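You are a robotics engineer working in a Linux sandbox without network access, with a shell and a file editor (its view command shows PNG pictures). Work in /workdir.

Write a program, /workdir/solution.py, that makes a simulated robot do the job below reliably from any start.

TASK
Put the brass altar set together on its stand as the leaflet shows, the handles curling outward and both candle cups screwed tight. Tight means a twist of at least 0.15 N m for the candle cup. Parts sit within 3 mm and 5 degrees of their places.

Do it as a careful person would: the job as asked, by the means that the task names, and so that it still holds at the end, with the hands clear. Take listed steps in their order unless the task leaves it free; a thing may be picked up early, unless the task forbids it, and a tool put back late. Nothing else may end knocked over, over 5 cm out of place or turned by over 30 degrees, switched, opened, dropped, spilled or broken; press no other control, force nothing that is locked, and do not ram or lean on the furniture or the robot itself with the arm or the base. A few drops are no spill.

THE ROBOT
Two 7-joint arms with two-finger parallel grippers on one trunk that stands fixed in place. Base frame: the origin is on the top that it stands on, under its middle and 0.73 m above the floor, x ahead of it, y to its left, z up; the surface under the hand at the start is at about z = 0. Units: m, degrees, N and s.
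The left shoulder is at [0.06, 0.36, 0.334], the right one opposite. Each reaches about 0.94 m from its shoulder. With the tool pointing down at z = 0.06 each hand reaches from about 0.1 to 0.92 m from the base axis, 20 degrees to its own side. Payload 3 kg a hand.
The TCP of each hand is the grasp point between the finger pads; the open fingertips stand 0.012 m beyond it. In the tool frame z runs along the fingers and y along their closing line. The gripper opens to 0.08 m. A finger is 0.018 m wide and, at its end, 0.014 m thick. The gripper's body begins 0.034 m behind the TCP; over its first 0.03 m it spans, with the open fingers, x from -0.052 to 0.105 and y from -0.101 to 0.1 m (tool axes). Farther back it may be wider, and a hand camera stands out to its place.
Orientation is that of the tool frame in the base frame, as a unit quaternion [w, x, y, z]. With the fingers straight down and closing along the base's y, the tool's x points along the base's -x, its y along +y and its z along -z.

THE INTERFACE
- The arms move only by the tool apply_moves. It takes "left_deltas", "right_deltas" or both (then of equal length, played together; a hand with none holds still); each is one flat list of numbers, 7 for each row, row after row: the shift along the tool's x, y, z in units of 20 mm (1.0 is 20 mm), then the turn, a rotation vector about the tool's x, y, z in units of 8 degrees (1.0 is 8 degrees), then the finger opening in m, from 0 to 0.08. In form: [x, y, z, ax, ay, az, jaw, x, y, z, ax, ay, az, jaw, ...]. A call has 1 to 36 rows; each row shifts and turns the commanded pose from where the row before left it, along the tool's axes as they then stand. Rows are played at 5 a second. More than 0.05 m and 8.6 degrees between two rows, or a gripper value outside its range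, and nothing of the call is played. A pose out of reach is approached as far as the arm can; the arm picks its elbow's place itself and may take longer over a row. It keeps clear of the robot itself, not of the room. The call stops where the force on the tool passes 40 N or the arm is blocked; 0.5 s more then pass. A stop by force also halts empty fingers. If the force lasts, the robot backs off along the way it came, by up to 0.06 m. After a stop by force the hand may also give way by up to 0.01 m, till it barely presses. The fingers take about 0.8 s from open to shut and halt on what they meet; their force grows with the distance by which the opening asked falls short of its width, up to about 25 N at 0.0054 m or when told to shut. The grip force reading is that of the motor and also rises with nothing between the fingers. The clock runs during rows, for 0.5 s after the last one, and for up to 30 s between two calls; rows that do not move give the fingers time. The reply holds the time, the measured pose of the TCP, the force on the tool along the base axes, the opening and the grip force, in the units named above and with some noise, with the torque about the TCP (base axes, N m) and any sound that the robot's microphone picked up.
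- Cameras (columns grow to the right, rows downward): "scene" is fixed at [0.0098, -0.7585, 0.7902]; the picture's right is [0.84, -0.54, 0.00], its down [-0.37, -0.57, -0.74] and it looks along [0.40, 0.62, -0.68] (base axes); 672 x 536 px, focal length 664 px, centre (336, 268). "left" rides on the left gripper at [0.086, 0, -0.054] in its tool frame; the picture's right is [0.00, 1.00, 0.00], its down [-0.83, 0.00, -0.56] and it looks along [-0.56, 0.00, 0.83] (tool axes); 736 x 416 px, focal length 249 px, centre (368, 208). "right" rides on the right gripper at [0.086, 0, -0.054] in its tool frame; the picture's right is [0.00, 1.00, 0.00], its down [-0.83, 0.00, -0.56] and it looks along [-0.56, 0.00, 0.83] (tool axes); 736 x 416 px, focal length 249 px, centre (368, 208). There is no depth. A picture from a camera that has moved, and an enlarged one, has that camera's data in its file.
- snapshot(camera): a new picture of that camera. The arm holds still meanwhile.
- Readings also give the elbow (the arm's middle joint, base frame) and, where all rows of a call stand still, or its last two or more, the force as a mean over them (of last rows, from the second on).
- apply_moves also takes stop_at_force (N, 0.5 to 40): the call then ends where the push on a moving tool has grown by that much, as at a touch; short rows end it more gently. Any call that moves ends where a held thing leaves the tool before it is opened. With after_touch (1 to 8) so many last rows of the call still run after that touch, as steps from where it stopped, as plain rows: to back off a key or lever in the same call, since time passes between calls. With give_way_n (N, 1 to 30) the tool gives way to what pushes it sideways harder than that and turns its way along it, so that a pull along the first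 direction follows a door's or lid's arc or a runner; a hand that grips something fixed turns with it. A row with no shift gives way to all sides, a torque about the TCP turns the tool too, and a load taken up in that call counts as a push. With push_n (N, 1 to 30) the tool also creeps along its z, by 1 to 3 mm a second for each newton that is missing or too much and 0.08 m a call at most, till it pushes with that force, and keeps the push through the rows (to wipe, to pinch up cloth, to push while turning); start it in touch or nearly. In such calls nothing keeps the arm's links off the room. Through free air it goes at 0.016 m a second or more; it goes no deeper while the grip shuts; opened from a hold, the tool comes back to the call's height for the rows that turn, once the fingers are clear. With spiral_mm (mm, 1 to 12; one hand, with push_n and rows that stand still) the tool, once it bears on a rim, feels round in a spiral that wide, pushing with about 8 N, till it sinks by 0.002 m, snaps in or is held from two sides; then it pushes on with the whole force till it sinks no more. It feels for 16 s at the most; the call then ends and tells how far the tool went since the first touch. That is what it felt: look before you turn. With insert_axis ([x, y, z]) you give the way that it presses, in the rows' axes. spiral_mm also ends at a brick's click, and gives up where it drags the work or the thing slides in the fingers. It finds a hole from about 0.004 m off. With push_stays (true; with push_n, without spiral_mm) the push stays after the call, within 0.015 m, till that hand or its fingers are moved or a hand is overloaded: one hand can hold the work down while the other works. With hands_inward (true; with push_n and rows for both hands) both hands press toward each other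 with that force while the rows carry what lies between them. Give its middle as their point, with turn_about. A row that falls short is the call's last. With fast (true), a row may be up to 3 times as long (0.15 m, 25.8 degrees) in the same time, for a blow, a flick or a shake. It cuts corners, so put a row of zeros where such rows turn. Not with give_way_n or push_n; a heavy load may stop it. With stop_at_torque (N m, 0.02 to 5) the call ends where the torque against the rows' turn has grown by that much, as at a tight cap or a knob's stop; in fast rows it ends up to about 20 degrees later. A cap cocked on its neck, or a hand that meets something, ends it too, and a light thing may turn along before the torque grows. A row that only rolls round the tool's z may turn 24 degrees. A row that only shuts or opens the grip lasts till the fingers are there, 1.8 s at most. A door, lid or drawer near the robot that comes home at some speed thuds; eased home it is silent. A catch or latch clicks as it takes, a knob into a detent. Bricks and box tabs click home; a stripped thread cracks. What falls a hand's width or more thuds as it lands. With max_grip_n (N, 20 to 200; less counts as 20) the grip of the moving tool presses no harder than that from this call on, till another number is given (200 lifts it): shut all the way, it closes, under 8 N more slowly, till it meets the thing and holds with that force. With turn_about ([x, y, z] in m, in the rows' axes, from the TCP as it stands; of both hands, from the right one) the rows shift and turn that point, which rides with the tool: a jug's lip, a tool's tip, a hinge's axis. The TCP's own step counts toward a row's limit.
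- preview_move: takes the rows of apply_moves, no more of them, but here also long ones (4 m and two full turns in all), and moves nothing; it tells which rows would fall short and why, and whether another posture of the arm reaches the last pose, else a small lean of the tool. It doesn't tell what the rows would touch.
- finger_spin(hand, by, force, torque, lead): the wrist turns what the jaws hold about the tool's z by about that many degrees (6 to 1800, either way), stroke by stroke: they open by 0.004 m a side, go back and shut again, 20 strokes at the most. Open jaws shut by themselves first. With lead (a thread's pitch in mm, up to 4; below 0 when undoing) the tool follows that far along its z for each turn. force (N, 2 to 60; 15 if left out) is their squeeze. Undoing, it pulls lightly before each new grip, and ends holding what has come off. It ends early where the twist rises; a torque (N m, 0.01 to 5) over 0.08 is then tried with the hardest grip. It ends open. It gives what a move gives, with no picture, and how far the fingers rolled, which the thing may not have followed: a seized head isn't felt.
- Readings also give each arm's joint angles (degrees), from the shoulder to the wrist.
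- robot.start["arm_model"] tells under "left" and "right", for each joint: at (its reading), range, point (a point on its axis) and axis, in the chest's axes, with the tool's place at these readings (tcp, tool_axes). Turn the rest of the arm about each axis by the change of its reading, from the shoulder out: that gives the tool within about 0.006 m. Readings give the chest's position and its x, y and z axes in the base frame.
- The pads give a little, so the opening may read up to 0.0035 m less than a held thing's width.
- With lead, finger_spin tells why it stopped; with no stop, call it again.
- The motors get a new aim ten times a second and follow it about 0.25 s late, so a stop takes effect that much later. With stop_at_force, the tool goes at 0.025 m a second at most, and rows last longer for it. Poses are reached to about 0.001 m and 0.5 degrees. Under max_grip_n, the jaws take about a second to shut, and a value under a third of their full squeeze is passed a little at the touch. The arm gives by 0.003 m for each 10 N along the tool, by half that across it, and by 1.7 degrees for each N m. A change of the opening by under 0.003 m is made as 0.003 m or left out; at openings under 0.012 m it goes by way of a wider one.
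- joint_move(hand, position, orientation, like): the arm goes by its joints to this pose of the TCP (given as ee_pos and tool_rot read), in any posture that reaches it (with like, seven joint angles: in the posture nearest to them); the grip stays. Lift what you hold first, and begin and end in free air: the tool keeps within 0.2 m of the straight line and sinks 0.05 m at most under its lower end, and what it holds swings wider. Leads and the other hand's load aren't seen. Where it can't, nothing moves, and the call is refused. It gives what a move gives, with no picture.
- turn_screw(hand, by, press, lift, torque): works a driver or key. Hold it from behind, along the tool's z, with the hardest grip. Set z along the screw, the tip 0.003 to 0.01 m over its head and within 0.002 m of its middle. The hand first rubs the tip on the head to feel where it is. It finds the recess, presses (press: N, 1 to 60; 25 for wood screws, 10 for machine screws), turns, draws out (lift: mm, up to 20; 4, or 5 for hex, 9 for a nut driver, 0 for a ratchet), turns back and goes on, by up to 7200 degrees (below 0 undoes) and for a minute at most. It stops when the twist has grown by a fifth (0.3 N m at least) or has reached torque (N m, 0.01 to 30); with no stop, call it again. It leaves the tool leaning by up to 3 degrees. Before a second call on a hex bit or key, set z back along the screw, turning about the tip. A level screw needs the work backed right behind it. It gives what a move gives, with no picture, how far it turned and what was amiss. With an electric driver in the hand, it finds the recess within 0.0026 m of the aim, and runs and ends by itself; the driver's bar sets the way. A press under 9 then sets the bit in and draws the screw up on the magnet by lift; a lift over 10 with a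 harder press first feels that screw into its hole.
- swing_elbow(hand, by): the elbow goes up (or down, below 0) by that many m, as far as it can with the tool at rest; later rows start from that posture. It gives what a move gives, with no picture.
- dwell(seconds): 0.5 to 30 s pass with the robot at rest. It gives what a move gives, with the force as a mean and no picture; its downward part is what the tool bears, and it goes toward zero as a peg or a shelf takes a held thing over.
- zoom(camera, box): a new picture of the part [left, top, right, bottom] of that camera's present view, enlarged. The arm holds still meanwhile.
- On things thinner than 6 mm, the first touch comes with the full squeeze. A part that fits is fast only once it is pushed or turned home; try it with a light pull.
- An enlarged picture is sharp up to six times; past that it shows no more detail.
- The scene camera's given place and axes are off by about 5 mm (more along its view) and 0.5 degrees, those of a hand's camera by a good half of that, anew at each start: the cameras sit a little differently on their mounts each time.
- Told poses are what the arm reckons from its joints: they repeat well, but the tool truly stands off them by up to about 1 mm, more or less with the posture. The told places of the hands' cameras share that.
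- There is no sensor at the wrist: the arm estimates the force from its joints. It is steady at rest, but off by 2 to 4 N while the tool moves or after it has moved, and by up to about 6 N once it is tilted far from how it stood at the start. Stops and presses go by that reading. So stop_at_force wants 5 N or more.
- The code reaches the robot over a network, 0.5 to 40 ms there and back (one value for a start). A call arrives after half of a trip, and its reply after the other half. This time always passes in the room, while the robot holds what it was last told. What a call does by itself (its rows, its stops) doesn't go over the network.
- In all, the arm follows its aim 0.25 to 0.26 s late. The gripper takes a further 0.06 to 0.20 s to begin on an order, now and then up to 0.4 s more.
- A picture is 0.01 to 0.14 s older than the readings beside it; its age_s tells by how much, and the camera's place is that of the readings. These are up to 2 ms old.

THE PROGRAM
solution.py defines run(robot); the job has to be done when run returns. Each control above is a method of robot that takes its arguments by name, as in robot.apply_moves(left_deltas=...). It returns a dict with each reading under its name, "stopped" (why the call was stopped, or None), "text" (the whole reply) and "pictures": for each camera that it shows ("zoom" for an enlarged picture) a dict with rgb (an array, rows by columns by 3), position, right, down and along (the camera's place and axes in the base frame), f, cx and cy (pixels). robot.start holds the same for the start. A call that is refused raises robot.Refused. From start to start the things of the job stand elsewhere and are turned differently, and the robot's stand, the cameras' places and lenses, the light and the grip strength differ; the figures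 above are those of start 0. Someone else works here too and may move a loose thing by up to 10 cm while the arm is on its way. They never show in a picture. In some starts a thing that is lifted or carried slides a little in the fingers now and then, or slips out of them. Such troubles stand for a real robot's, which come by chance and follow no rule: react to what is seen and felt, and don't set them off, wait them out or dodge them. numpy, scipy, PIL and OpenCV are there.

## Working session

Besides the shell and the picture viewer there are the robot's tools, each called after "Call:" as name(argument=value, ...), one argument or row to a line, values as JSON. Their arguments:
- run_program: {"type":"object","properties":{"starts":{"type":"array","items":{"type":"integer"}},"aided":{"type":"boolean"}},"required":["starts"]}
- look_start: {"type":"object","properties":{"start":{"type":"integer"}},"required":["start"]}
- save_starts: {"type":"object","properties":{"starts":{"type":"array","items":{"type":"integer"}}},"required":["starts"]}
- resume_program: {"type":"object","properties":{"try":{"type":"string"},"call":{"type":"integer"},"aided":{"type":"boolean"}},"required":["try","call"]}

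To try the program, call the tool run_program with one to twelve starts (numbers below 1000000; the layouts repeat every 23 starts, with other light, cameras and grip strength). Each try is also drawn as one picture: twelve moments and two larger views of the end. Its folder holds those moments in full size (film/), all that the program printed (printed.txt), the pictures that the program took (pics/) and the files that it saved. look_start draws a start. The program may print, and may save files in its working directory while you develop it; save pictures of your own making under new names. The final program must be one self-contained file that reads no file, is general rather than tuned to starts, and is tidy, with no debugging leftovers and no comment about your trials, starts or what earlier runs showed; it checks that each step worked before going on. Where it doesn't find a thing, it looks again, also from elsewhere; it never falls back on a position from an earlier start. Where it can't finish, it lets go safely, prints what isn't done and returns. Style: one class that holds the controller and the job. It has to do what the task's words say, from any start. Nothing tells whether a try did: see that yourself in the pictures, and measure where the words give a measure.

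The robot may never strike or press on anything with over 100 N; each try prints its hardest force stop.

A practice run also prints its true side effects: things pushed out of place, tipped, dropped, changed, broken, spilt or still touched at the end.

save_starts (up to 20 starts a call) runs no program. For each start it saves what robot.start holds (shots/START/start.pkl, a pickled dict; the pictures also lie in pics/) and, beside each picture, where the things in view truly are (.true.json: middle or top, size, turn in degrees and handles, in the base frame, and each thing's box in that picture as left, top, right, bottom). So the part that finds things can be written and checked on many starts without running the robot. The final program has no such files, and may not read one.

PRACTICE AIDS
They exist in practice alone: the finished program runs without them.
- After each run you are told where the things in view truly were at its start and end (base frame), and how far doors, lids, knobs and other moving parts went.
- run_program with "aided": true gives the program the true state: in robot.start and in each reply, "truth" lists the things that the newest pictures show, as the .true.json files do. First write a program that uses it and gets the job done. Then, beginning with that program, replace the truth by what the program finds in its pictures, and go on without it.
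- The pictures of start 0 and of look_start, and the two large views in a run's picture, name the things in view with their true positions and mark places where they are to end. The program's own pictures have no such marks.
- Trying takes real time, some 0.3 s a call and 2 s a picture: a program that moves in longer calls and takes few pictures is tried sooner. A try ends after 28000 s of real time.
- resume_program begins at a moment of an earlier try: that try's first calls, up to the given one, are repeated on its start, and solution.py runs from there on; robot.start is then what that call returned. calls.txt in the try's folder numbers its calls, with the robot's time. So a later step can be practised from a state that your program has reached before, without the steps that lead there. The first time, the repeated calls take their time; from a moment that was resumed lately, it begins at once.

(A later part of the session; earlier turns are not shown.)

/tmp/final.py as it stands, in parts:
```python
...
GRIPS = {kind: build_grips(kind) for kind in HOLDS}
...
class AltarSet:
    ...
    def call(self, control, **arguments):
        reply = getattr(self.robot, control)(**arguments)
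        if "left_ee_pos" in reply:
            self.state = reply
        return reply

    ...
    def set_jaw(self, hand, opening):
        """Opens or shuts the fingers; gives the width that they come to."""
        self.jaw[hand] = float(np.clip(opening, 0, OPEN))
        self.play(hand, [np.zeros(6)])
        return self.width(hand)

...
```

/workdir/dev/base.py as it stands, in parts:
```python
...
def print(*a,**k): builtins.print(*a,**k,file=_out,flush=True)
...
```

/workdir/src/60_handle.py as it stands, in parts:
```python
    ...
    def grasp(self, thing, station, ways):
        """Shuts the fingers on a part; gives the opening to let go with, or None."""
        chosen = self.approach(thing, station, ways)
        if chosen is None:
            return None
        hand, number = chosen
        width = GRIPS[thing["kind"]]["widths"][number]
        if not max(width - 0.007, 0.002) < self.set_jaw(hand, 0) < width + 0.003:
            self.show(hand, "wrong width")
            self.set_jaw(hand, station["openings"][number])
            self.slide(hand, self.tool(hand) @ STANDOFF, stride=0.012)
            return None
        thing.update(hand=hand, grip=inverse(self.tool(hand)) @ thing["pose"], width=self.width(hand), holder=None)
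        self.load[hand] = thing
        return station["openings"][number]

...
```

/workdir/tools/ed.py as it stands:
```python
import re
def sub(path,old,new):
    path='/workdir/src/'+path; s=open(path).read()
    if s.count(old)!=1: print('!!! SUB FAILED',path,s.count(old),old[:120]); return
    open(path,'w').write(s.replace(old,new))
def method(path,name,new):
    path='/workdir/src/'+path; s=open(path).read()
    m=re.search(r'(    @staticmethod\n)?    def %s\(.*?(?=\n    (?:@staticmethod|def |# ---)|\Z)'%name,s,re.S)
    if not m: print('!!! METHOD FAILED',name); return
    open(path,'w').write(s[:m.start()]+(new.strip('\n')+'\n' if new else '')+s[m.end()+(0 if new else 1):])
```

```bash
cd /workdir && sed -n '201,231p' runs/052_start150/out.txt | cut -c1-260; cat tools/track.py | head -30
```

```text
[967 990] pressed [-0.3 -0.1  0.8] miss [-0.   0.3 -0.2] left [0.338 0.266 0.178] F [-0.5, -1.0, 0.3] w 0.027 q [  16   10    1  136    2   92 -179] stopped in row 6 (left hand): the force on the tool changed by as much as was asked; the c
[970 993] measure cup 0.94 127 [ 0.005  0.23  -0.303] 0.1
[970 993] seat cup 1 [ 0.014  0.267 -0.303] lean 0.1
[983 1001] approach cup right 0 open 0.0465 cost 0.6
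[985 1003] measure cup 1.00 70 [-0.237 -0.326  0.055] 0.0
[990 1006] at grip None [ 0.211 -0.046  0.371]
[1042 1088] spun 720.0  fingers rolled: 720.0 strokes: 6 right [0.335 0.267 0.177] F [0.8, 1.0, -0.5] w 0.0438 q [ 44  36  26  94 -19  55 -42] 
[1080 1153] spun 387.0  fingers rolled: 387.0 strokes: 5 stopped: the twist at the wrist rose to the torque asked for right [0.335 0.267 0.176] F [-1.5, 0.3, 0.3] w 0.0429 q [ 41  38  31  93 -24  56 -57] the twist at the wrist rose to the torque asked for
[1088 1160] measure cup 0.61 185 [ 0.03  -0.359 -3.072] 0.2
[1088 1160] ======= cup -1
[1100 1170] inspect cup [ 0.381 -0.279  0.025] 3 cup 0.89 0.89 [ 0.398 -0.282  0.025] lean 89.5 cup89 1076/0.89/1.00 cup89 1077/0.89/1.00 cup89 1076/0.89/1.00
[1100 1172] plan cup 2 1 1.9 1.9
[1119 1184] approach cup left -75 open 0.0465 cost 0.5
[1120 1185] measure cup 0.92 156 [ 0.421 -0.1   -0.121] 0.2
[1125 1189] at grip None [ 0.056  0.257 -0.363]
[1130 1196] lifted left [ 0.371 -0.278  0.089] F [1.0, -0.4, -1.6] w 0.0264 q [  54   44   13   94  -34   39 -102] 
[1130 1196] in hand cup 0.79 99 foot [0.156 0.249 0.28 ] [-0.004 -0.005  0.008] w 0.0264
[1130 1196] carry 0.4
[1135 1204] in hand cup 0.76 89 foot [-0.001  0.087  0.019] [ 0.    -0.003 -0.004] w 0.0264
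[1135 1204] measure stand 1.00 20 [-0.039  0.099 -0.093] 0.0
[1135 1204] measure pan 0.60 99 [-0.19  -0.291  0.252] 0.0
[1140 1211] pressed [ 0.7 -0.6 -0.1] miss [-0.  -0.5 -0.5] left [0.338 0.019 0.178] F [3.6, -1.3, 0.3] w 0.0264 q [  47   43    8   89   -9  123 -181] stopped in row 7 (left hand): the force on the tool changed by as much as was asked; the c
[1142 1214] measure cup 0.95 116 [0.339 0.376 0.028] 0.0
[1142 1214] seat cup -1 [0.34  0.362 0.028] lean 0.0
[1150 1220] approach cup left 0 open 0.0465 cost 0.0
[1151 1221] measure cup 1.00 70 [-0.453 -0.33   0.105] 0.0
[1156 1225] at grip None [ 0.1    0.249 -0.096]
[1199 1296] spun 720.0  fingers rolled: 720.0 strokes: 5 left [0.335 0.023 0.177] F [1.0, -0.9, 1.7] w 0.0441 q [  42   -4    9  149    1   35 -175] 
[1257 1404] spun 509.0  fingers rolled: 509.0 strokes: 6 stopped: the twist at the wrist rose to the torque asked for left [0.329 0.022 0.178] F [0.9, -0.4, 1.1] w 0.0435 q [  35   -4   17  150    3   35 -124] the twist at the wrist rose to the torque asked fo
[1270 1414] measure cup 0.38 149 [-0.954 -0.945 -3.82 ] 0.2
[1270 1414] ======= candle 1
# RUN START T0 T1 : model vs truth of the two rods over time
exec(open('/workdir/tools/off.py').read())
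run,st,t0,t1=map(int,sys.argv[1:5])
L=load(run,st); S=pickle.load(open(glob.glob('/workdir/runs/%03d_start%d'%(run,st))[0]+'/snaps.pkl','rb'))
last=None
for e in L:
    t=e['read']['time']
    if not t0<=t<=t1 or not e['truth']: continue
    d=pickle.loads([x for x in S if x[0]<=t+.01][-1][1])
    if d['stand'] is None: continue
    T=d['stand']['pose']; m=carry(T,np.array([[0,ROD_Y,0],[0,-ROD_Y,0]]))*1000
    tr=[np.array(x['centre'])*1000 for x in e['truth'] if x['name'].split()[-1] in('stem','censer','stand') and 'centre' in x and x['centre'][2]>.075]
    row='L %.1f %.1f R %.1f %.1f z %.1f'%(*m[0,:2],*m[1,:2],m[0,2]); 
    tt=sorted(tuple(int(v) for v in x[:2]) for x in tr)
    new=[x for x in tt if last is None or x not in last[1]]
    if last is None or row!=last[0] or new: P(int(t),row,new)
    last=(row,(set() if last is None else {x for x in last[1] if all(abs(x[1]-y[1])>30 for y in tt)})|set(tt))
```

```bash
cd /workdir && for s in 150 153; do echo == $s; awk '{c=substr($4,1,1); if($4=="snapshot")c="S"; if($4=="finger_spin")c="[F" $1 " " int($2-p) "s]"; printf "%s", c; if(NR%100==0) printf "\n(%d,%ds) ", $1,$2; p=$2} END{print ""}' runs/050_start$s/calls.txt; done; ls runs/050_start153
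```

```text
== 150
aajjjjSjjSjjjjSjjSjjSzjjSzjjjSzjjSSjjSzjjjSjSjSjjjSjjjjjSzjjSzjjjSzjjSSjjSSjjSjSjSjjSjjjjzjjjzjzjjjj
(100,169s) zjjjjzjjzSajazSaaaaaaaaaaaaajjjzjjjjzjjjzSajjjazSaaaaaaaSjjjSaaaajjzjjzjjzjjzjjjzSajjazSaaaaaaazjjjj
(200,305s) SaaaaaazjzjjzjjzSjjajjjjjjazSaaaaaaazjjSaaaaaaazjjzjzjjzjjzjjzjjzSajjazSaaaaaaazjzaaaaaaazjzjzjjzjzj
(300,417s) jzjjzSajjjazSaaaaaaazjjjzjzjjzjjSjjSjjjSjjSjSjjSjjjSjjzjjzjjzSajjjazSaaaaaaazjjjjjSaaaaaazjjjjjjzjjj
(400,547s) zjjjjzSajjjazSaaaaaaazjjzaaaaaaazjjjzjjjjjjzjjzjjjjjzjjzjjzSajjazSaaaaaaazjjjzaaaaaaazjjjjzjjjzjjjjj
(500,672s) zSajjazSaaaaaaazjjzaaaaaaazjjjzjjzjjzSajjazSaaaaaaazjjjzaaaaaaazjjzjjzjjzSajjazSaaaaaaazjjjSaaaaaazj
(600,789s) jajjjazSaaaa[F613 50s][F614 35s]aajjjjzjjzjjzjjzjjjzSjjjjajjjjjazSaaaaaaazjjjzjzjjzjjSjSjjjSjjSjSjSjjjSjjjjjzjjjzjjzjj
(700,1012s) zjjjzjjzSajazSaaaaaaazjjjSaaaaaazajjjazSaaaa[F745 42s][F746 45s]aajjzjzjjzjjzjjzSjjajjjjjazSaaaaaaazjjzaaaaaaazjjzjjzj
(800,1217s) jzSajjjjazSaaaaaaazjjjzjzjzjjzjzaaaaaaazzzzzjzjjzjjzzjjjj
== 153
aajjjSjSjjjjSjSjjSzjjSzjjjSzjjSSjjSzjjSjSjjSjjSjjjjjjSzjjSzjjjSzjSzjjSSjjSjSjjSjjjSjjjzjjzjjzjjzjjjz
(100,161s) SajjazSaaaaaaazjjjjSaaaaaazjjzjjzjjzSjjjajjjjazSaaaaaaazjSaaaaaaazjzjzjjzjjzjjzjjzSajjazSaaaaaaazjza
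(200,279s) aaaaaazjzjzjjzjjzjjzjjjjjzSajjjjjazSaaaaaaazjjjjzaaaaaazjjzjzjjzjjjjzjjzjjjjjzSajjjjjazSaaaaaaazjjza
(300,401s) aaaaaazjjjjjjjjzjjjjjjjzjjjjzjjjjjzjjjzjjzSajjazSaaaaaaazjjjzaaaaaaazjjjzjjzjjjjzSajjazSaaaaaaazjjjz
(400,530s) aaaaaaazjjjjzjjzjjzSajjjazSaaaaaaazjjjzaaaaaaazjjjjjzjzjjzSajjazSaaaaaaazjjjSaaaaaazjjjzjjzjjzjjajjj
(500,657s) jazSaaaa[F509 49s][F510 36s]aajjzjzjjzjjzjjjjzSajjjazSaaaaaaazjjjSaaaaaazjjjajjjazSaaaa[F570 49s][F571 26s]aajjzjjjzjjzjjzjjzSajazSaaaaa
(600,934s) aazjjjzaaaaaaazjjzjzjjzjjjjzjjjzjjzSajazSaaaaaaazjjzaaaaaaazzjjzjzjjzzjzjzjjzzzjjzjjzjjzzjj
calls.txt
film
film.png
pics
printed.txt
solution.py
```

```bash
cd /workdir && cat > solution.py <<'E'
def run(robot):
    s = robot.start
    print(s["time"], s["stopped"], s["left_force"], s["right_force"], s["left_ee_pos"], s["right_ee_pos"], s["text"].split("]]")[-1][:300])
E
```

```text
(no output)
```

Call:
resume_program(
  try="runs/050_start153",
  call=510,
)

```text
start 153: the program ran to its end; ended at 752 s after 0 calls; force stops 0; side effects: none; picture: runs/053_start153/film.png
truly, at the start (base frame, m): brass censer middle [0.485, 0.385, 0.064], turned 70.0 degrees; censer handle middle [0.45, 0.127, 0.049], turned 90.0 degrees; censer handle middle [0.45, -0.037, 0.049], turned -90.0 degrees; censer lid middle [0.31, -0.402, 0.034], turned 139.0 degrees; candlestick stem middle [0.254, 0.399, 0.045], turned 32.0 degrees; drip pan middle [0.266, 0.333, 0.021], turned -84.0 degrees; red candle middle [0.45, 0.205, 0.05], turned -90.0 degrees; candlestick stem middle [0.359, -0.226, 0.045], turned -38.0 degrees; drip pan middle [0.447, -0.349, 0.021], turned -2.0 degrees; red candle middle [0.45, -0.115, 0.05], turned -90.0 degrees; candle cup middle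 [0.37, 0.434, 0.026], turned 171.0 degrees; candle cup middle [0.379, -0.284, 0.026], turned -114.0 degrees; altar set leaflet middle [0.642, 0.028, 0.133], turned -90.0 degrees; rosewood stand middle [0.335, 0.045, 0.085], turned -90.0 degrees; felt board middle [0.375, 0.045, 0.014], turned -90.0 degrees
truly, at the end (base frame, m): brass censer middle [0.335, 0.045, 0.081], turned -89.0 degrees; censer handle middle [0.334, 0.097, 0.13], turned 91.0 degrees; censer handle middle [0.336, -0.007, 0.13], turned -90.0 degrees; censer lid middle [0.335, 0.045, 0.152], turned -149.0 degrees; candlestick stem middle [0.335, 0.167, 0.097], turned -15.0 degrees; drip pan middle [0.335, 0.167, 0.139], turned -54.0 degrees; red candle middle [0.45, 0.205, 0.05], turned -90.0 degrees; red candle middle [0.45, -0.115, 0.05], turned -90.0 degrees; candle cup middle [0.335, 0.167, 0.164], turned -30.0 degrees; candle cup middle [0.375, -0.283, 0.026], turned 164.0 degrees; rosewood stand middle [0.335, 0.045, 0.085], turned -90.0 degrees; felt board middle [0.375, 0.045, 0.014], turned -90.0 degrees; altar set leaflet middle [0.642, 0.028, 0.133], turned -90.0 degrees; herb spinner crank middle [0.503, 0.785, 0.248], turned to -0.0 degrees (shut 0.0, open 360.0); lime middle [0.23, 0.73, 0.111], turned -80.0 degrees; kumquat middle [0.31, 0.73, 0.105], turned -93.0 degrees
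truly, parts that move: herb spinner crank turns from 0 (shut) to 360 (open) degrees: -0 at the start, -0 to -0 on the way, -0 at the end
752.0 the twist at the wrist rose to the torque asked for [-1.7, 2.4, -0.7] [0.6, 0.2, -0.9] [0.2708, 0.6202, 0.5] [0.335, 0.1668, 0.1768] 
fingers rolled: 385.0
strokes: 5
stopped: the twist at the wrist rose to the torque asked for
```

```bash
cd /workdir && cp final_v5.py solution.py
```

```text
(no output)
```

```bash
cd /workdir && cat > dev/peek.py <<'E'
def run(robot):
    s = robot.start
    print(s["time"], s["stopped"], s["left_force"], s["right_force"], s["left_ee_pos"], s["right_ee_pos"], s["text"].split("]]")[-1][:300])
E
cp dev/peek.py solution.py
```

```text
(no output)
```

Call:
resume_program(
  try="runs/050_start153",
  call=571,
)

```text
start 153: the program ran to its end; ended at 901 s after 0 calls; force stops 0; side effects: none; picture: runs/054_start153/film.png
truly, at the start (base frame, m): brass censer middle [0.485, 0.385, 0.064], turned 70.0 degrees; censer handle middle [0.45, 0.127, 0.049], turned 90.0 degrees; censer handle middle [0.45, -0.037, 0.049], turned -90.0 degrees; censer lid middle [0.31, -0.402, 0.034], turned 139.0 degrees; candlestick stem middle [0.254, 0.399, 0.045], turned 32.0 degrees; drip pan middle [0.266, 0.333, 0.021], turned -84.0 degrees; red candle middle [0.45, 0.205, 0.05], turned -90.0 degrees; candlestick stem middle [0.359, -0.226, 0.045], turned -38.0 degrees; drip pan middle [0.447, -0.349, 0.021], turned -2.0 degrees; red candle middle [0.45, -0.115, 0.05], turned -90.0 degrees; candle cup middle [0.37, 0.434, 0.026], turned 171.0 degrees; candle cup middle [0.379, -0.284, 0.026], turned -114.0 degrees; altar set leaflet middle [0.642, 0.028, 0.133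], turned -90.0 degrees; rosewood stand middle [0.335, 0.045, 0.085], turned -90.0 degrees; felt board middle [0.375, 0.045, 0.014], turned -90.0 degrees
truly, at the end (base frame, m): brass censer middle [0.335, 0.045, 0.081], turned -89.0 degrees; red candle middle [0.45, 0.205, 0.05], turned -90.0 degrees; candlestick stem middle [0.334, -0.077, 0.097], turned -38.0 degrees; drip pan middle [0.334, -0.076, 0.139], turned 43.0 degrees; candle cup middle [0.334, -0.077, 0.164], turned -22.0 degrees; rosewood stand middle [0.335, 0.045, 0.085], turned -90.0 degrees; felt board middle [0.375, 0.045, 0.014], turned -90.0 degrees; altar set leaflet middle [0.642, 0.028, 0.133], turned -90.0 degrees
truly, parts that move: herb spinner crank turns from 0 (shut) to 360 (open) degrees: -0 at the start, -0 to -0 on the way, -0 at the end
900.7 the twist at the wrist rose to the torque asked for [-2.1, 1.1, -0.5] [1.3, -0.5, -0.2] [0.3345, -0.0772, 0.1764] [0.2697, -0.6199, 0.5004] 
fingers rolled: 322.0
strokes: 4
stopped: the twist at the wrist rose to the torque asked for
```

```bash
cd /workdir && cp final_v5.py solution.py
```

```text
(no output)
```

```bash
cd /workdir && cp dev/peek.py solution.py; sed -n '590,665p' runs/050_start153/calls.txt | awk '{printf "%s:%s(%.1f) ", $1, substr($4,1,1), $2-p; p=$2}'; tail -1 runs/050_start153/calls.txt
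```

```text
590:s(922.3) 591:a(2.7) 592:j(2.1) 593:a(1.1) 594:z(0.0) 595:s(0.0) 596:a(1.4) 597:a(2.0) 598:a(1.3) 599:a(1.1) 600:a(0.9) 601:a(1.3) 602:a(1.5) 603:z(0.0) 604:j(1.5) 605:j(1.2) 606:j(0.9) 607:z(0.1) 608:a(0.9) 609:a(0.8) 610:a(0.7) 611:a(1.3) 612:a(1.6) 613:a(0.9) 614:a(1.7) 615:z(0.1) 616:j(1.6) 617:j(1.5) 618:z(0.0) 619:j(2.2) 620:z(0.0) 621:j(2.3) 622:j(2.1) 623:z(0.0) 624:j(1.9) 625:j(1.4) 626:j(1.5) 627:j(1.4) 628:z(0.0) 629:j(1.5) 630:j(1.3) 631:j(1.3) 632:z(0.0) 633:j(2.4) 634:j(2.2) 635:z(0.0) 636:s(0.3) 637:a(2.5) 638:j(2.5) 639:a(1.1) 640:z(0.1) 641:s(0.0) 642:a(1.4) 643:a(2.0) 644:a(1.2) 645:a(1.1) 646:a(0.9) 647:a(1.5) 648:a(1.5) 649:z(0.1) 650:j(1.7) 651:j(0.8) 652:z(0.1) 653:a(0.9) 654:a(0.8) 655:a(0.7) 656:a(1.5) 657:a(1.6) 658:a(1.1) 659:a(1.7) 660:z(0.1) 661:z(0.0) 662:j(1.6) 663:j(1.4) 664:z(0.1) 665:j(1.0) 691 1033.6 s joint_move
```

Call:
resume_program(
  try="runs/050_start153",
  call=685,
)

```text
start 153: the program ran to its end; ended at 1027 s after 0 calls; force stops 1, the hardest at 40 N; side effects: none; picture: runs/055_start153/film.png
truly, at the start (base frame, m): brass censer middle [0.485, 0.385, 0.064], turned 70.0 degrees; censer handle middle [0.45, 0.127, 0.049], turned 90.0 degrees; censer handle middle [0.45, -0.037, 0.049], turned -90.0 degrees; censer lid middle [0.31, -0.402, 0.034], turned 139.0 degrees; candlestick stem middle [0.254, 0.399, 0.045], turned 32.0 degrees; drip pan middle [0.266, 0.333, 0.021], turned -84.0 degrees; red candle middle [0.45, 0.205, 0.05], turned -90.0 degrees; candlestick stem middle [0.359, -0.226, 0.045], turned -38.0 degrees; drip pan middle [0.447, -0.349, 0.021], turned -2.0 degrees; red candle middle [0.45, -0.115, 0.05], turned -90.0 degrees; candle cup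 middle [0.37, 0.434, 0.026], turned 171.0 degrees; candle cup middle [0.379, -0.284, 0.026], turned -114.0 degrees; altar set leaflet middle [0.642, 0.028, 0.133], turned -90.0 degrees; rosewood stand middle [0.335, 0.045, 0.085], turned -90.0 degrees; felt board middle [0.375, 0.045, 0.014], turned -90.0 degrees
truly, at the end (base frame, m): brass censer middle [0.335, 0.045, 0.081], turned -89.0 degrees; censer handle middle [0.334, 0.097, 0.13], turned 91.0 degrees; censer handle middle [0.336, -0.007, 0.13], turned -90.0 degrees; censer lid middle [0.334, 0.045, 0.152], turned -149.0 degrees; candlestick stem middle [0.335, 0.167, 0.097], turned -15.0 degrees; drip pan middle [0.335, 0.167, 0.139], turned -54.0 degrees; red candle middle [0.335, 0.167, 0.201], turned -105.0 degrees; candlestick stem middle [0.334, -0.077, 0.097], turned -38.0 degrees; drip pan middle [0.334, -0.076, 0.139], turned 43.0 degrees; red candle middle [0.334, -0.077, 0.201], turned -90.0 degrees; candle cup middle [0.335, 0.167, 0.164], turned -30.0 degrees; candle cup middle [0.334, -0.077, 0.164], turned -22.0 degrees; rosewood stand middle [0.335, 0.045, 0.085], turned -90.0 degrees; felt board middle [0.375, 0.045, 0.014], turned -90.0 degrees
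1026.9 None [-0.4, 2.6, -1.4] [-0.1, -0.7, -0.3] [0.2892, 0.1625, 0.3453] [0.27, -0.6199, 0.5003] 2.85 times; it has an f, cx and cy of its own
```

```bash
cd /workdir && cp final_v5.py solution.py
```

```text
(no output)
```

```bash
cd /workdir && cp dev/peek.py solution.py; sed -n '571,591p;665,691p' runs/050_start153/calls.txt | awk '{printf "%s:%s(%.1f) ", $1, substr($4,1,1), $2-p; p=$2}'
```

```text
571:f(900.7) 572:a(1.3) 573:a(1.7) 574:j(2.0) 575:j(1.9) 576:z(0.0) 577:j(1.1) 578:j(1.9) 579:j(2.0) 580:z(0.0) 581:j(1.5) 582:j(1.3) 583:z(0.0) 584:j(1.4) 585:j(1.3) 586:z(0.0) 587:j(2.0) 588:j(1.8) 589:z(0.1) 590:s(0.3) 591:a(2.7) 665:j(80.3) 666:z(0.0) 667:j(2.3) 668:j(2.1) 669:z(0.0) 670:z(0.4) 671:j(2.2) 672:z(0.0) 673:j(2.5) 674:z(0.0) 675:j(2.6) 676:j(2.4) 677:z(0.0) 678:z(0.4) 679:z(0.1) 680:j(1.2) 681:j(1.2) 682:z(0.1) 683:j(2.1) 684:j(2.0) 685:z(0.0) 686:j(1.4) 687:j(1.4) 688:z(0.0) 689:z(0.3) 690:j(1.4) 691:j(2.2) 
```

Call:
resume_program(
  try="runs/050_start153",
  call=612,
)

```text
start 153: the program ran to its end; ended at 947 s after 0 calls; force stops 1, the hardest at 40 N; side effects: altar candle0 is still touched; picture: runs/056_start153/film.png
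truly, at the start (base frame, m): brass censer middle [0.485, 0.385, 0.064], turned 70.0 degrees; censer handle middle [0.45, 0.127, 0.049], turned 90.0 degrees; censer handle middle [0.45, -0.037, 0.049], turned -90.0 degrees; censer lid middle [0.31, -0.402, 0.034], turned 139.0 degrees; candlestick stem middle [0.254, 0.399, 0.045], turned 32.0 degrees; drip pan middle [0.266, 0.333, 0.021], turned -84.0 degrees; red candle middle [0.45, 0.205, 0.05], turned -90.0 degrees; candlestick stem middle [0.359, -0.226, 0.045], turned -38.0 degrees; drip pan middle [0.447, -0.349, 0.021], turned -2.0 degrees; red candle middle [0.45, -0.115, 0.05], turned -90.0 degrees; candle cup middle [0.37, 0.434, 0.026], turned 171.0 degrees; candle cup middle [0.379, -0.284, 0.026], turned -114.0 degrees; altar set leaflet middle [0.642, 0.028, 0.133], turned -90.0 degrees; rosewood stand middle [0.335, 0.045, 0.085], turned -90.0 degrees; felt board middle [0.375, 0.045, 0.014], turned -90.0 degrees
truly, at the end (base frame, m): brass censer middle [0.335, 0.045, 0.081], turned -89.0 degrees; censer handle middle [0.336, -0.007, 0.13], turned -90.0 degrees; censer lid middle [0.334, 0.045, 0.152], turned -149.0 degrees; candlestick stem middle [0.334, -0.077, 0.097], turned -38.0 degrees; drip pan middle [0.334, -0.076, 0.139], turned 43.0 degrees; red candle middle [0.45, -0.115, 0.05], turned -90.0 degrees; candle cup middle [0.334, -0.077, 0.164], turned -22.0 degrees; rosewood stand middle [0.335, 0.045, 0.085], turned -90.0 degrees; felt board middle [0.375, 0.045, 0.014], turned -90.0 degrees; altar set leaflet middle [0.642, 0.028, 0.133], turned -90.0 degrees
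946.7 stopped in row 5 (left hand): the force on the tool changed by as much as was asked; the commanded pose now lies on the row's line, as far along as the tool got [-0.1, 2.3, -0.1] [0.9, -0.3, -0.5] [0.3365, 0.1668, 0.2213] [0.2701, -0.6199, 0.5004] 
stops so far: 1, the hardest at 40 N
stopped in row 5 (left hand): the force on the tool changed by as much as was asked; the commanded pose now lies on the row's line, as far along as the tool got
```

```bash
cd /workdir && cp final_v5.py solution.py
```

```text
(no output)
```

```bash
cd /workdir && cp dev/peek.py solution.py; grep -l "stops so far" runs/*/out.txt | head -30; grep -h "stops so far" runs/*/out.txt | cut -c1-200 | head
```

```text
runs/024_start21/out.txt
runs/028_start37/out.txt
runs/031_start37/out.txt
runs/032_start38/out.txt
runs/032_start44/out.txt
runs/034_start58/out.txt
runs/044_start127/out.txt
[896 1264] spun 1100.0  stops so far: 1, the hardest at 40 N fingers rolled: 1100.0 strokes: 8 stopped: the twist at the wrist rose to the torque asked for right [0.335 0.267 0.177] F [0.2, 1.7, 2.6] 
[1047 1471] spun 1056.0  stops so far: 1, the hardest at 40 N fingers rolled: 1056.0 strokes: 8 stopped: the twist at the wrist rose to the torque asked for right [0.333 0.023 0.176] F [-2.1, 1.2, 3.5
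[679 1110] spun 980.0  stops so far: 1, the hardest at 40 N fingers rolled: 980.0 strokes: 6 right [0.335 0.217 0.177] F [-2.8, 0.3, -1.9] w 0.044 q [ 89  29 -27 106  18  49 119] 
[705 1163] spun 125.0  stops so far: 1, the hardest at 40 N fingers rolled: 125.0 strokes: 3 stopped: the twist at the wrist rose to the torque asked for right [0.333 0.217 0.177] F [-0.9, 0.0, -2.1] 
[856 1376] spun 1095.0  stops so far: 1, the hardest at 40 N fingers rolled: 1095.0 strokes: 8 stopped: the twist at the wrist rose to the torque asked for right [ 0.335 -0.027  0.174] F [-1.9, -0.9, 
[651 112] spiral [-0.47  -4.035  2.983]  stops so far: 1, the hardest at 40 N stopped in row 3 (left hand): it sank and bears again, or is held from two sides; the commanded pose is now the measured o
[670 141] spiral [-2.635 -4.041  2.682]  stops so far: 1, the hardest at 40 N stopped in row 3 (left hand): it sank and bears again, or is held from two sides; the commanded pose is now the measured o
[689 171] spiral [-4.012 -3.662  2.622]  stops so far: 1, the hardest at 40 N stopped in row 3 (left hand): it sank and bears again, or is held from two sides; the commanded pose is now the measured o
[780 1138] spun 990.0  stops so far: 1, the hardest at 40 N fingers rolled: 990.0 strokes: 7 right [0.335 0.168 0.174] F [2.0, -0.8, -0.5] w 0.042 q [ 57  20   5 117  -2  43 110] 
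[805 1182] spun 107.0  stops so far: 1, the hardest at 40 N fingers rolled: 107.0 strokes: 3 stopped: the twist at the wrist rose to the torque asked for right [0.335 0.167 0.174] F [1.1, 0.2, -1.1] w
```

Call:
resume_program(
  try="runs/050_start153",
  call=611,
)

```text
start 153: the program ran to its end; ended at 945 s after 0 calls; force stops 1, the hardest at 40 N; side effects: altar candle0 is still touched; picture: runs/057_start153/film.png
truly, at the start (base frame, m): brass censer middle [0.485, 0.385, 0.064], turned 70.0 degrees; censer handle middle [0.45, 0.127, 0.049], turned 90.0 degrees; censer handle middle [0.45, -0.037, 0.049], turned -90.0 degrees; censer lid middle [0.31, -0.402, 0.034], turned 139.0 degrees; candlestick stem middle [0.254, 0.399, 0.045], turned 32.0 degrees; drip pan middle [0.266, 0.333, 0.021], turned -84.0 degrees; red candle middle [0.45, 0.205, 0.05], turned -90.0 degrees; candlestick stem middle [0.359, -0.226, 0.045], turned -38.0 degrees; drip pan middle [0.447, -0.349, 0.021], turned -2.0 degrees; red candle middle [0.45, -0.115, 0.05], turned -90.0 degrees; candle cup middle [0.37, 0.434, 0.026], turned 171.0 degrees; candle cup middle [0.379, -0.284, 0.026], turned -114.0 degrees; altar set leaflet middle [0.642, 0.028, 0.133], turned -90.0 degrees; rosewood stand middle [0.335, 0.045, 0.085], turned -90.0 degrees; felt board middle [0.375, 0.045, 0.014], turned -90.0 degrees
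truly, at the end (base frame, m): brass censer middle [0.335, 0.045, 0.081], turned -89.0 degrees; censer handle middle [0.336, -0.007, 0.13], turned -90.0 degrees; censer lid middle [0.334, 0.045, 0.152], turned -149.0 degrees; candlestick stem middle [0.334, -0.077, 0.097], turned -38.0 degrees; drip pan middle [0.334, -0.076, 0.139], turned 43.0 degrees; red candle middle [0.45, -0.115, 0.05], turned -90.0 degrees; candle cup middle [0.334, -0.077, 0.164], turned -22.0 degrees; rosewood stand middle [0.335, 0.045, 0.085], turned -90.0 degrees; felt board middle [0.375, 0.045, 0.014], turned -90.0 degrees; altar set leaflet middle [0.642, 0.028, 0.133], turned -90.0 degrees
945.1 None [-1.5, 2.4, 0.3] [0.9, -0.3, -0.5] [0.3362, 0.167, 0.2257] [0.2701, -0.6199, 0.5004] 
stops so far: 1, the hardest at 40 N
```

```bash
cd /workdir && cp final_v5.py solution.py
```

```text
(no output)
```

```bash
cd /workdir && cp dev/peek.py solution.py
```

```text
(no output)
```

Call:
resume_program(
  try="runs/050_start153",
  call=596,
)

```text
start 153: the program ran to its end; ended at 930 s after 0 calls; force stops 0; side effects: none; picture: runs/058_start153/film.png
truly, at the start (base frame, m): brass censer middle [0.485, 0.385, 0.064], turned 70.0 degrees; censer handle middle [0.45, 0.127, 0.049], turned 90.0 degrees; censer handle middle [0.45, -0.037, 0.049], turned -90.0 degrees; censer lid middle [0.31, -0.402, 0.034], turned 139.0 degrees; candlestick stem middle [0.254, 0.399, 0.045], turned 32.0 degrees; drip pan middle [0.266, 0.333, 0.021], turned -84.0 degrees; red candle middle [0.45, 0.205, 0.05], turned -90.0 degrees; candlestick stem middle [0.359, -0.226, 0.045], turned -38.0 degrees; drip pan middle [0.447, -0.349, 0.021], turned -2.0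 degrees; red candle middle [0.45, -0.115, 0.05], turned -90.0 degrees; candle cup middle [0.37, 0.434, 0.026], turned 171.0 degrees; candle cup middle [0.379, -0.284, 0.026], turned -114.0 degrees; altar set leaflet middle [0.642, 0.028, 0.133], turned -90.0 degrees; rosewood stand middle [0.335, 0.045, 0.085], turned -90.0 degrees; felt board middle [0.375, 0.045, 0.014], turned -90.0 degrees
truly, at the end (base frame, m): brass censer middle [0.335, 0.045, 0.081], turned -89.0 degrees; censer handle middle [0.336, -0.007, 0.13], turned -90.0 degrees; censer lid middle [0.334, 0.045, 0.152], turned -149.0 degrees; red candle middle [0.45, 0.205, 0.05], turned -90.0 degrees; candlestick stem middle [0.334, -0.077, 0.097], turned -38.0 degrees; drip pan middle [0.334, -0.076, 0.139], turned 43.0 degrees; red candle middle [0.45, -0.115, 0.05], turned -90.0 degrees; candle cup middle [0.334, -0.077, 0.164], turned -22.0 degrees; felt board middle [0.375, 0.045, 0.014], turned -90.0 degrees; rosewood stand middle [0.335, 0.045, 0.085], turned -90.0 degrees; altar set leaflet middle [0.642, 0.028, 0.133], turned -90.0 degrees
929.6 None [0.6, 3.0, -0.9] [1.1, -0.4, -0.3] [0.4683, 0.2007, 0.1362] [0.2701, -0.6197, 0.5004]
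```

```bash
cd /workdir && cp final_v5.py solution.py
```

```text
(no output)
```

```bash
cd /workdir && cp dev/peek.py solution.py
```

```text
(no output)
```

Call:
resume_program(
  try="runs/050_start153",
  call=602,
)

```text
start 153: the program ran to its end; ended at 938 s after 0 calls; force stops 1, the hardest at 40 N; side effects: altar candle0 is still touched; picture: runs/059_start153/film.png
truly, at the start (base frame, m): brass censer middle [0.485, 0.385, 0.064], turned 70.0 degrees; censer handle middle [0.45, 0.127, 0.049], turned 90.0 degrees; censer handle middle [0.45, -0.037, 0.049], turned -90.0 degrees; censer lid middle [0.31, -0.402, 0.034], turned 139.0 degrees; candlestick stem middle [0.254, 0.399, 0.045], turned 32.0 degrees; drip pan middle [0.266, 0.333, 0.021], turned -84.0 degrees; red candle middle [0.45, 0.205, 0.05], turned -90.0 degrees; candlestick stem middle [0.359, -0.226, 0.045], turned -38.0 degrees; drip pan middle [0.447, -0.349, 0.021], turned -2.0 degrees; red candle middle [0.45, -0.115, 0.05], turned -90.0 degrees; candle cup middle [0.37, 0.434, 0.026], turned 171.0 degrees; candle cup middle [0.379, -0.284, 0.026], turned -114.0 degrees; altar set leaflet middle [0.642, 0.028, 0.133], turned -90.0 degrees; rosewood stand middle [0.335, 0.045, 0.085], turned -90.0 degrees; felt board middle [0.375, 0.045, 0.014], turned -90.0 degrees
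truly, at the end (base frame, m): brass censer middle [0.335, 0.045, 0.081], turned -89.0 degrees; censer handle middle [0.336, -0.007, 0.13], turned -90.0 degrees; censer lid middle [0.334, 0.045, 0.152], turned -149.0 degrees; candlestick stem middle [0.335, 0.167, 0.097], turned -15.0 degrees; drip pan middle [0.335, 0.167, 0.139], turned -54.0 degrees; red candle middle [0.45, 0.206, 0.109], turned -90.0 degrees; candlestick stem middle [0.334, -0.077, 0.097], turned -38.0 degrees; drip pan middle [0.334, -0.076, 0.139], turned 43.0 degrees; red candle middle [0.45, -0.115, 0.05], turned -90.0 degrees; candle cup middle [0.334, -0.077, 0.164], turned -22.0 degrees; felt board middle [0.375, 0.045, 0.014], turned -90.0 degrees; rosewood stand middle [0.335, 0.045, 0.085], turned -90.0 degrees; altar set leaflet middle [0.642, 0.028, 0.133], turned -90.0 degrees
937.7 None [-1.2, 3.0, -4.9] [1.1, -0.3, -0.3] [0.4506, 0.2055, 0.1285] [0.2701, -0.6199, 0.5004] 
stops so far: 1, the hardest at 40 N
```

```bash
cd /workdir && cp final_v5.py solution.py
```

```text
(no output)
```

```bash
cd /workdir && cp dev/peek.py solution.py
```

```text
(no output)
```

Call:
resume_program(
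  try="runs/050_start153",
  call=600,
)

```text
start 153: the program ran to its end; ended at 935 s after 0 calls; force stops 1, the hardest at 40 N; side effects: altar candle0 is still touched; picture: runs/060_start153/film.png
truly, at the start (base frame, m): brass censer middle [0.485, 0.385, 0.064], turned 70.0 degrees; censer handle middle [0.45, 0.127, 0.049], turned 90.0 degrees; censer handle middle [0.45, -0.037, 0.049], turned -90.0 degrees; censer lid middle [0.31, -0.402, 0.034], turned 139.0 degrees; candlestick stem middle [0.254, 0.399, 0.045], turned 32.0 degrees; drip pan middle [0.266, 0.333, 0.021], turned -84.0 degrees; red candle middle [0.45, 0.205, 0.05], turned -90.0 degrees; candlestick stem middle [0.359, -0.226, 0.045], turned -38.0 degrees; drip pan middle [0.447, -0.349, 0.021], turned -2.0 degrees; red candle middle [0.45, -0.115, 0.05], turned -90.0 degrees; candle cup middle [0.37, 0.434, 0.026], turned 171.0 degrees; candle cup middle [0.379, -0.284, 0.026], turned -114.0 degrees; altar set leaflet middle [0.642, 0.028, 0.133], turned -90.0 degrees; rosewood stand middle [0.335, 0.045, 0.085], turned -90.0 degrees; felt board middle [0.375, 0.045, 0.014], turned -90.0 degrees
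truly, at the end (base frame, m): brass censer middle [0.335, 0.045, 0.081], turned -89.0 degrees; censer handle middle [0.336, -0.007, 0.13], turned -90.0 degrees; censer lid middle [0.334, 0.045, 0.152], turned -149.0 degrees; candlestick stem middle [0.335, 0.167, 0.097], turned -15.0 degrees; drip pan middle [0.335, 0.167, 0.139], turned -54.0 degrees; red candle middle [0.45, 0.206, 0.05], turned -90.0 degrees; candlestick stem middle [0.334, -0.077, 0.097], turned -38.0 degrees; drip pan middle [0.334, -0.076, 0.139], turned 43.0 degrees; red candle middle [0.45, -0.115, 0.05], turned -90.0 degrees; candle cup middle [0.334, -0.077, 0.164], turned -22.0 degrees; felt board middle [0.375, 0.045, 0.014], turned -90.0 degrees; rosewood stand middle [0.335, 0.045, 0.085], turned -90.0 degrees; altar set leaflet middle [0.642, 0.028, 0.133], turned -90.0 degrees
934.9 stopped in row 1 (left hand): the force on the tool passed its limit at 40 N (the readings are from after the stop); the commanded pose is now the measured one [-1.5, 1.4, -1.5] [1.1, -0.4, -0.4] [0.4511, 0.2053, 0.069] [0.2701, -0.6197, 0.5004] 
stops so far: 1, the hardest at 40 N
stopped in row 1 (left hand): the force on the tool passed its limit at 40 N (the readings are from after the stop); the commanded pose is now the measured one
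```

```bash
cd /workdir && cp final_v5.py solution.py
```

```text
(no output)
```

```bash
cd /workdir && cat > solution.py <<'E'
def run(robot):
    print(robot.start["left_ee_pos"], robot.start["left_grip_width"])
    r = robot.apply_moves(left_deltas=[0] * 6 + [0.018] + [0] * 6 + [0.0])
    print(r["time"], r["stopped"], r["left_force"], r["left_ee_pos"], r["left_grip_width"], r["left_grasp_force"])
E
```

```text
(no output)
```

Call:
resume_program(
  try="runs/050_start153",
  call=599,
)

```text
start 153: the program ran to its end; ended at 935 s after 1 calls; force stops 0; side effects: altar candle0 is still touched; picture: runs/061_start153/film.png
truly, at the start (base frame, m): brass censer middle [0.485, 0.385, 0.064], turned 70.0 degrees; censer handle middle [0.45, 0.127, 0.049], turned 90.0 degrees; censer handle middle [0.45, -0.037, 0.049], turned -90.0 degrees; censer lid middle [0.31, -0.402, 0.034], turned 139.0 degrees; candlestick stem middle [0.254, 0.399, 0.045], turned 32.0 degrees; drip pan middle [0.266, 0.333, 0.021], turned -84.0 degrees; red candle middle [0.45, 0.205, 0.05], turned -90.0 degrees; candlestick stem middle [0.359, -0.226, 0.045], turned -38.0 degrees; drip pan middle [0.447, -0.349, 0.021], turned -2.0 degrees; red candle middle [0.45, -0.115, 0.05], turned -90.0 degrees; candle cup middle [0.37, 0.434, 0.026], turned 171.0 degrees; candle cup middle [0.379, -0.284, 0.026], turned -114.0 degrees; altar set leaflet middle [0.642, 0.028, 0.133], turned -90.0 degrees; rosewood stand middle [0.335, 0.045, 0.085], turned -90.0 degrees; felt board middle [0.375, 0.045, 0.014], turned -90.0 degrees
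truly, at the end (base frame, m): brass censer middle [0.335, 0.045, 0.081], turned -89.0 degrees; censer handle middle [0.336, -0.007, 0.13], turned -90.0 degrees; censer lid middle [0.334, 0.045, 0.152], turned -149.0 degrees; candlestick stem middle [0.335, 0.167, 0.097], turned -15.0 degrees; drip pan middle [0.335, 0.167, 0.139], turned -54.0 degrees; red candle middle [0.45, 0.206, 0.05], turned -90.0 degrees; candlestick stem middle [0.334, -0.077, 0.097], turned -38.0 degrees; drip pan middle [0.334, -0.076, 0.139], turned 43.0 degrees; red candle middle [0.45, -0.115, 0.05], turned -90.0 degrees; candle cup middle [0.334, -0.077, 0.164], turned -22.0 degrees; felt board middle [0.375, 0.045, 0.014], turned -90.0 degrees; rosewood stand middle [0.335, 0.045, 0.085], turned -90.0 degrees; altar set leaflet middle [0.642, 0.028, 0.133], turned -90.0 degrees
[0.4512, 0.2054, 0.0691] 0.0346
935.3 None [-0.7, 0.9, -0.1] [0.4511, 0.2053, 0.0691] 0.0155 22.3
```

```bash
cd /workdir && cp final_v5.py solution.py
```

```text
(no output)
```

```bash
cd /workdir && cat > /tmp/e.py <<'E'
exec(open('/workdir/tools/ed.py').read())
sub('60_handle.py','''        width = GRIPS[thing["kind"]]["widths"][number]
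        if not max''','''        width = GRIPS[thing["kind"]]["widths"][number]
        self.set_jaw(hand, max(width + 0.002, 0.012))
        if not max''')
sub('60_handle.py','''"""Shuts the fingers on a part; gives the opening to let go with, or None."""''','''"""Shuts the fingers on a part, in two steps so as not to knock it; gives the opening to let go, or None."""''')
E
python3 /tmp/e.py; python3 tools/final.py && cp solution.py final_v5.py; awk 'length>120' solution.py | wc -l
```

```text
1832 lines
0
```

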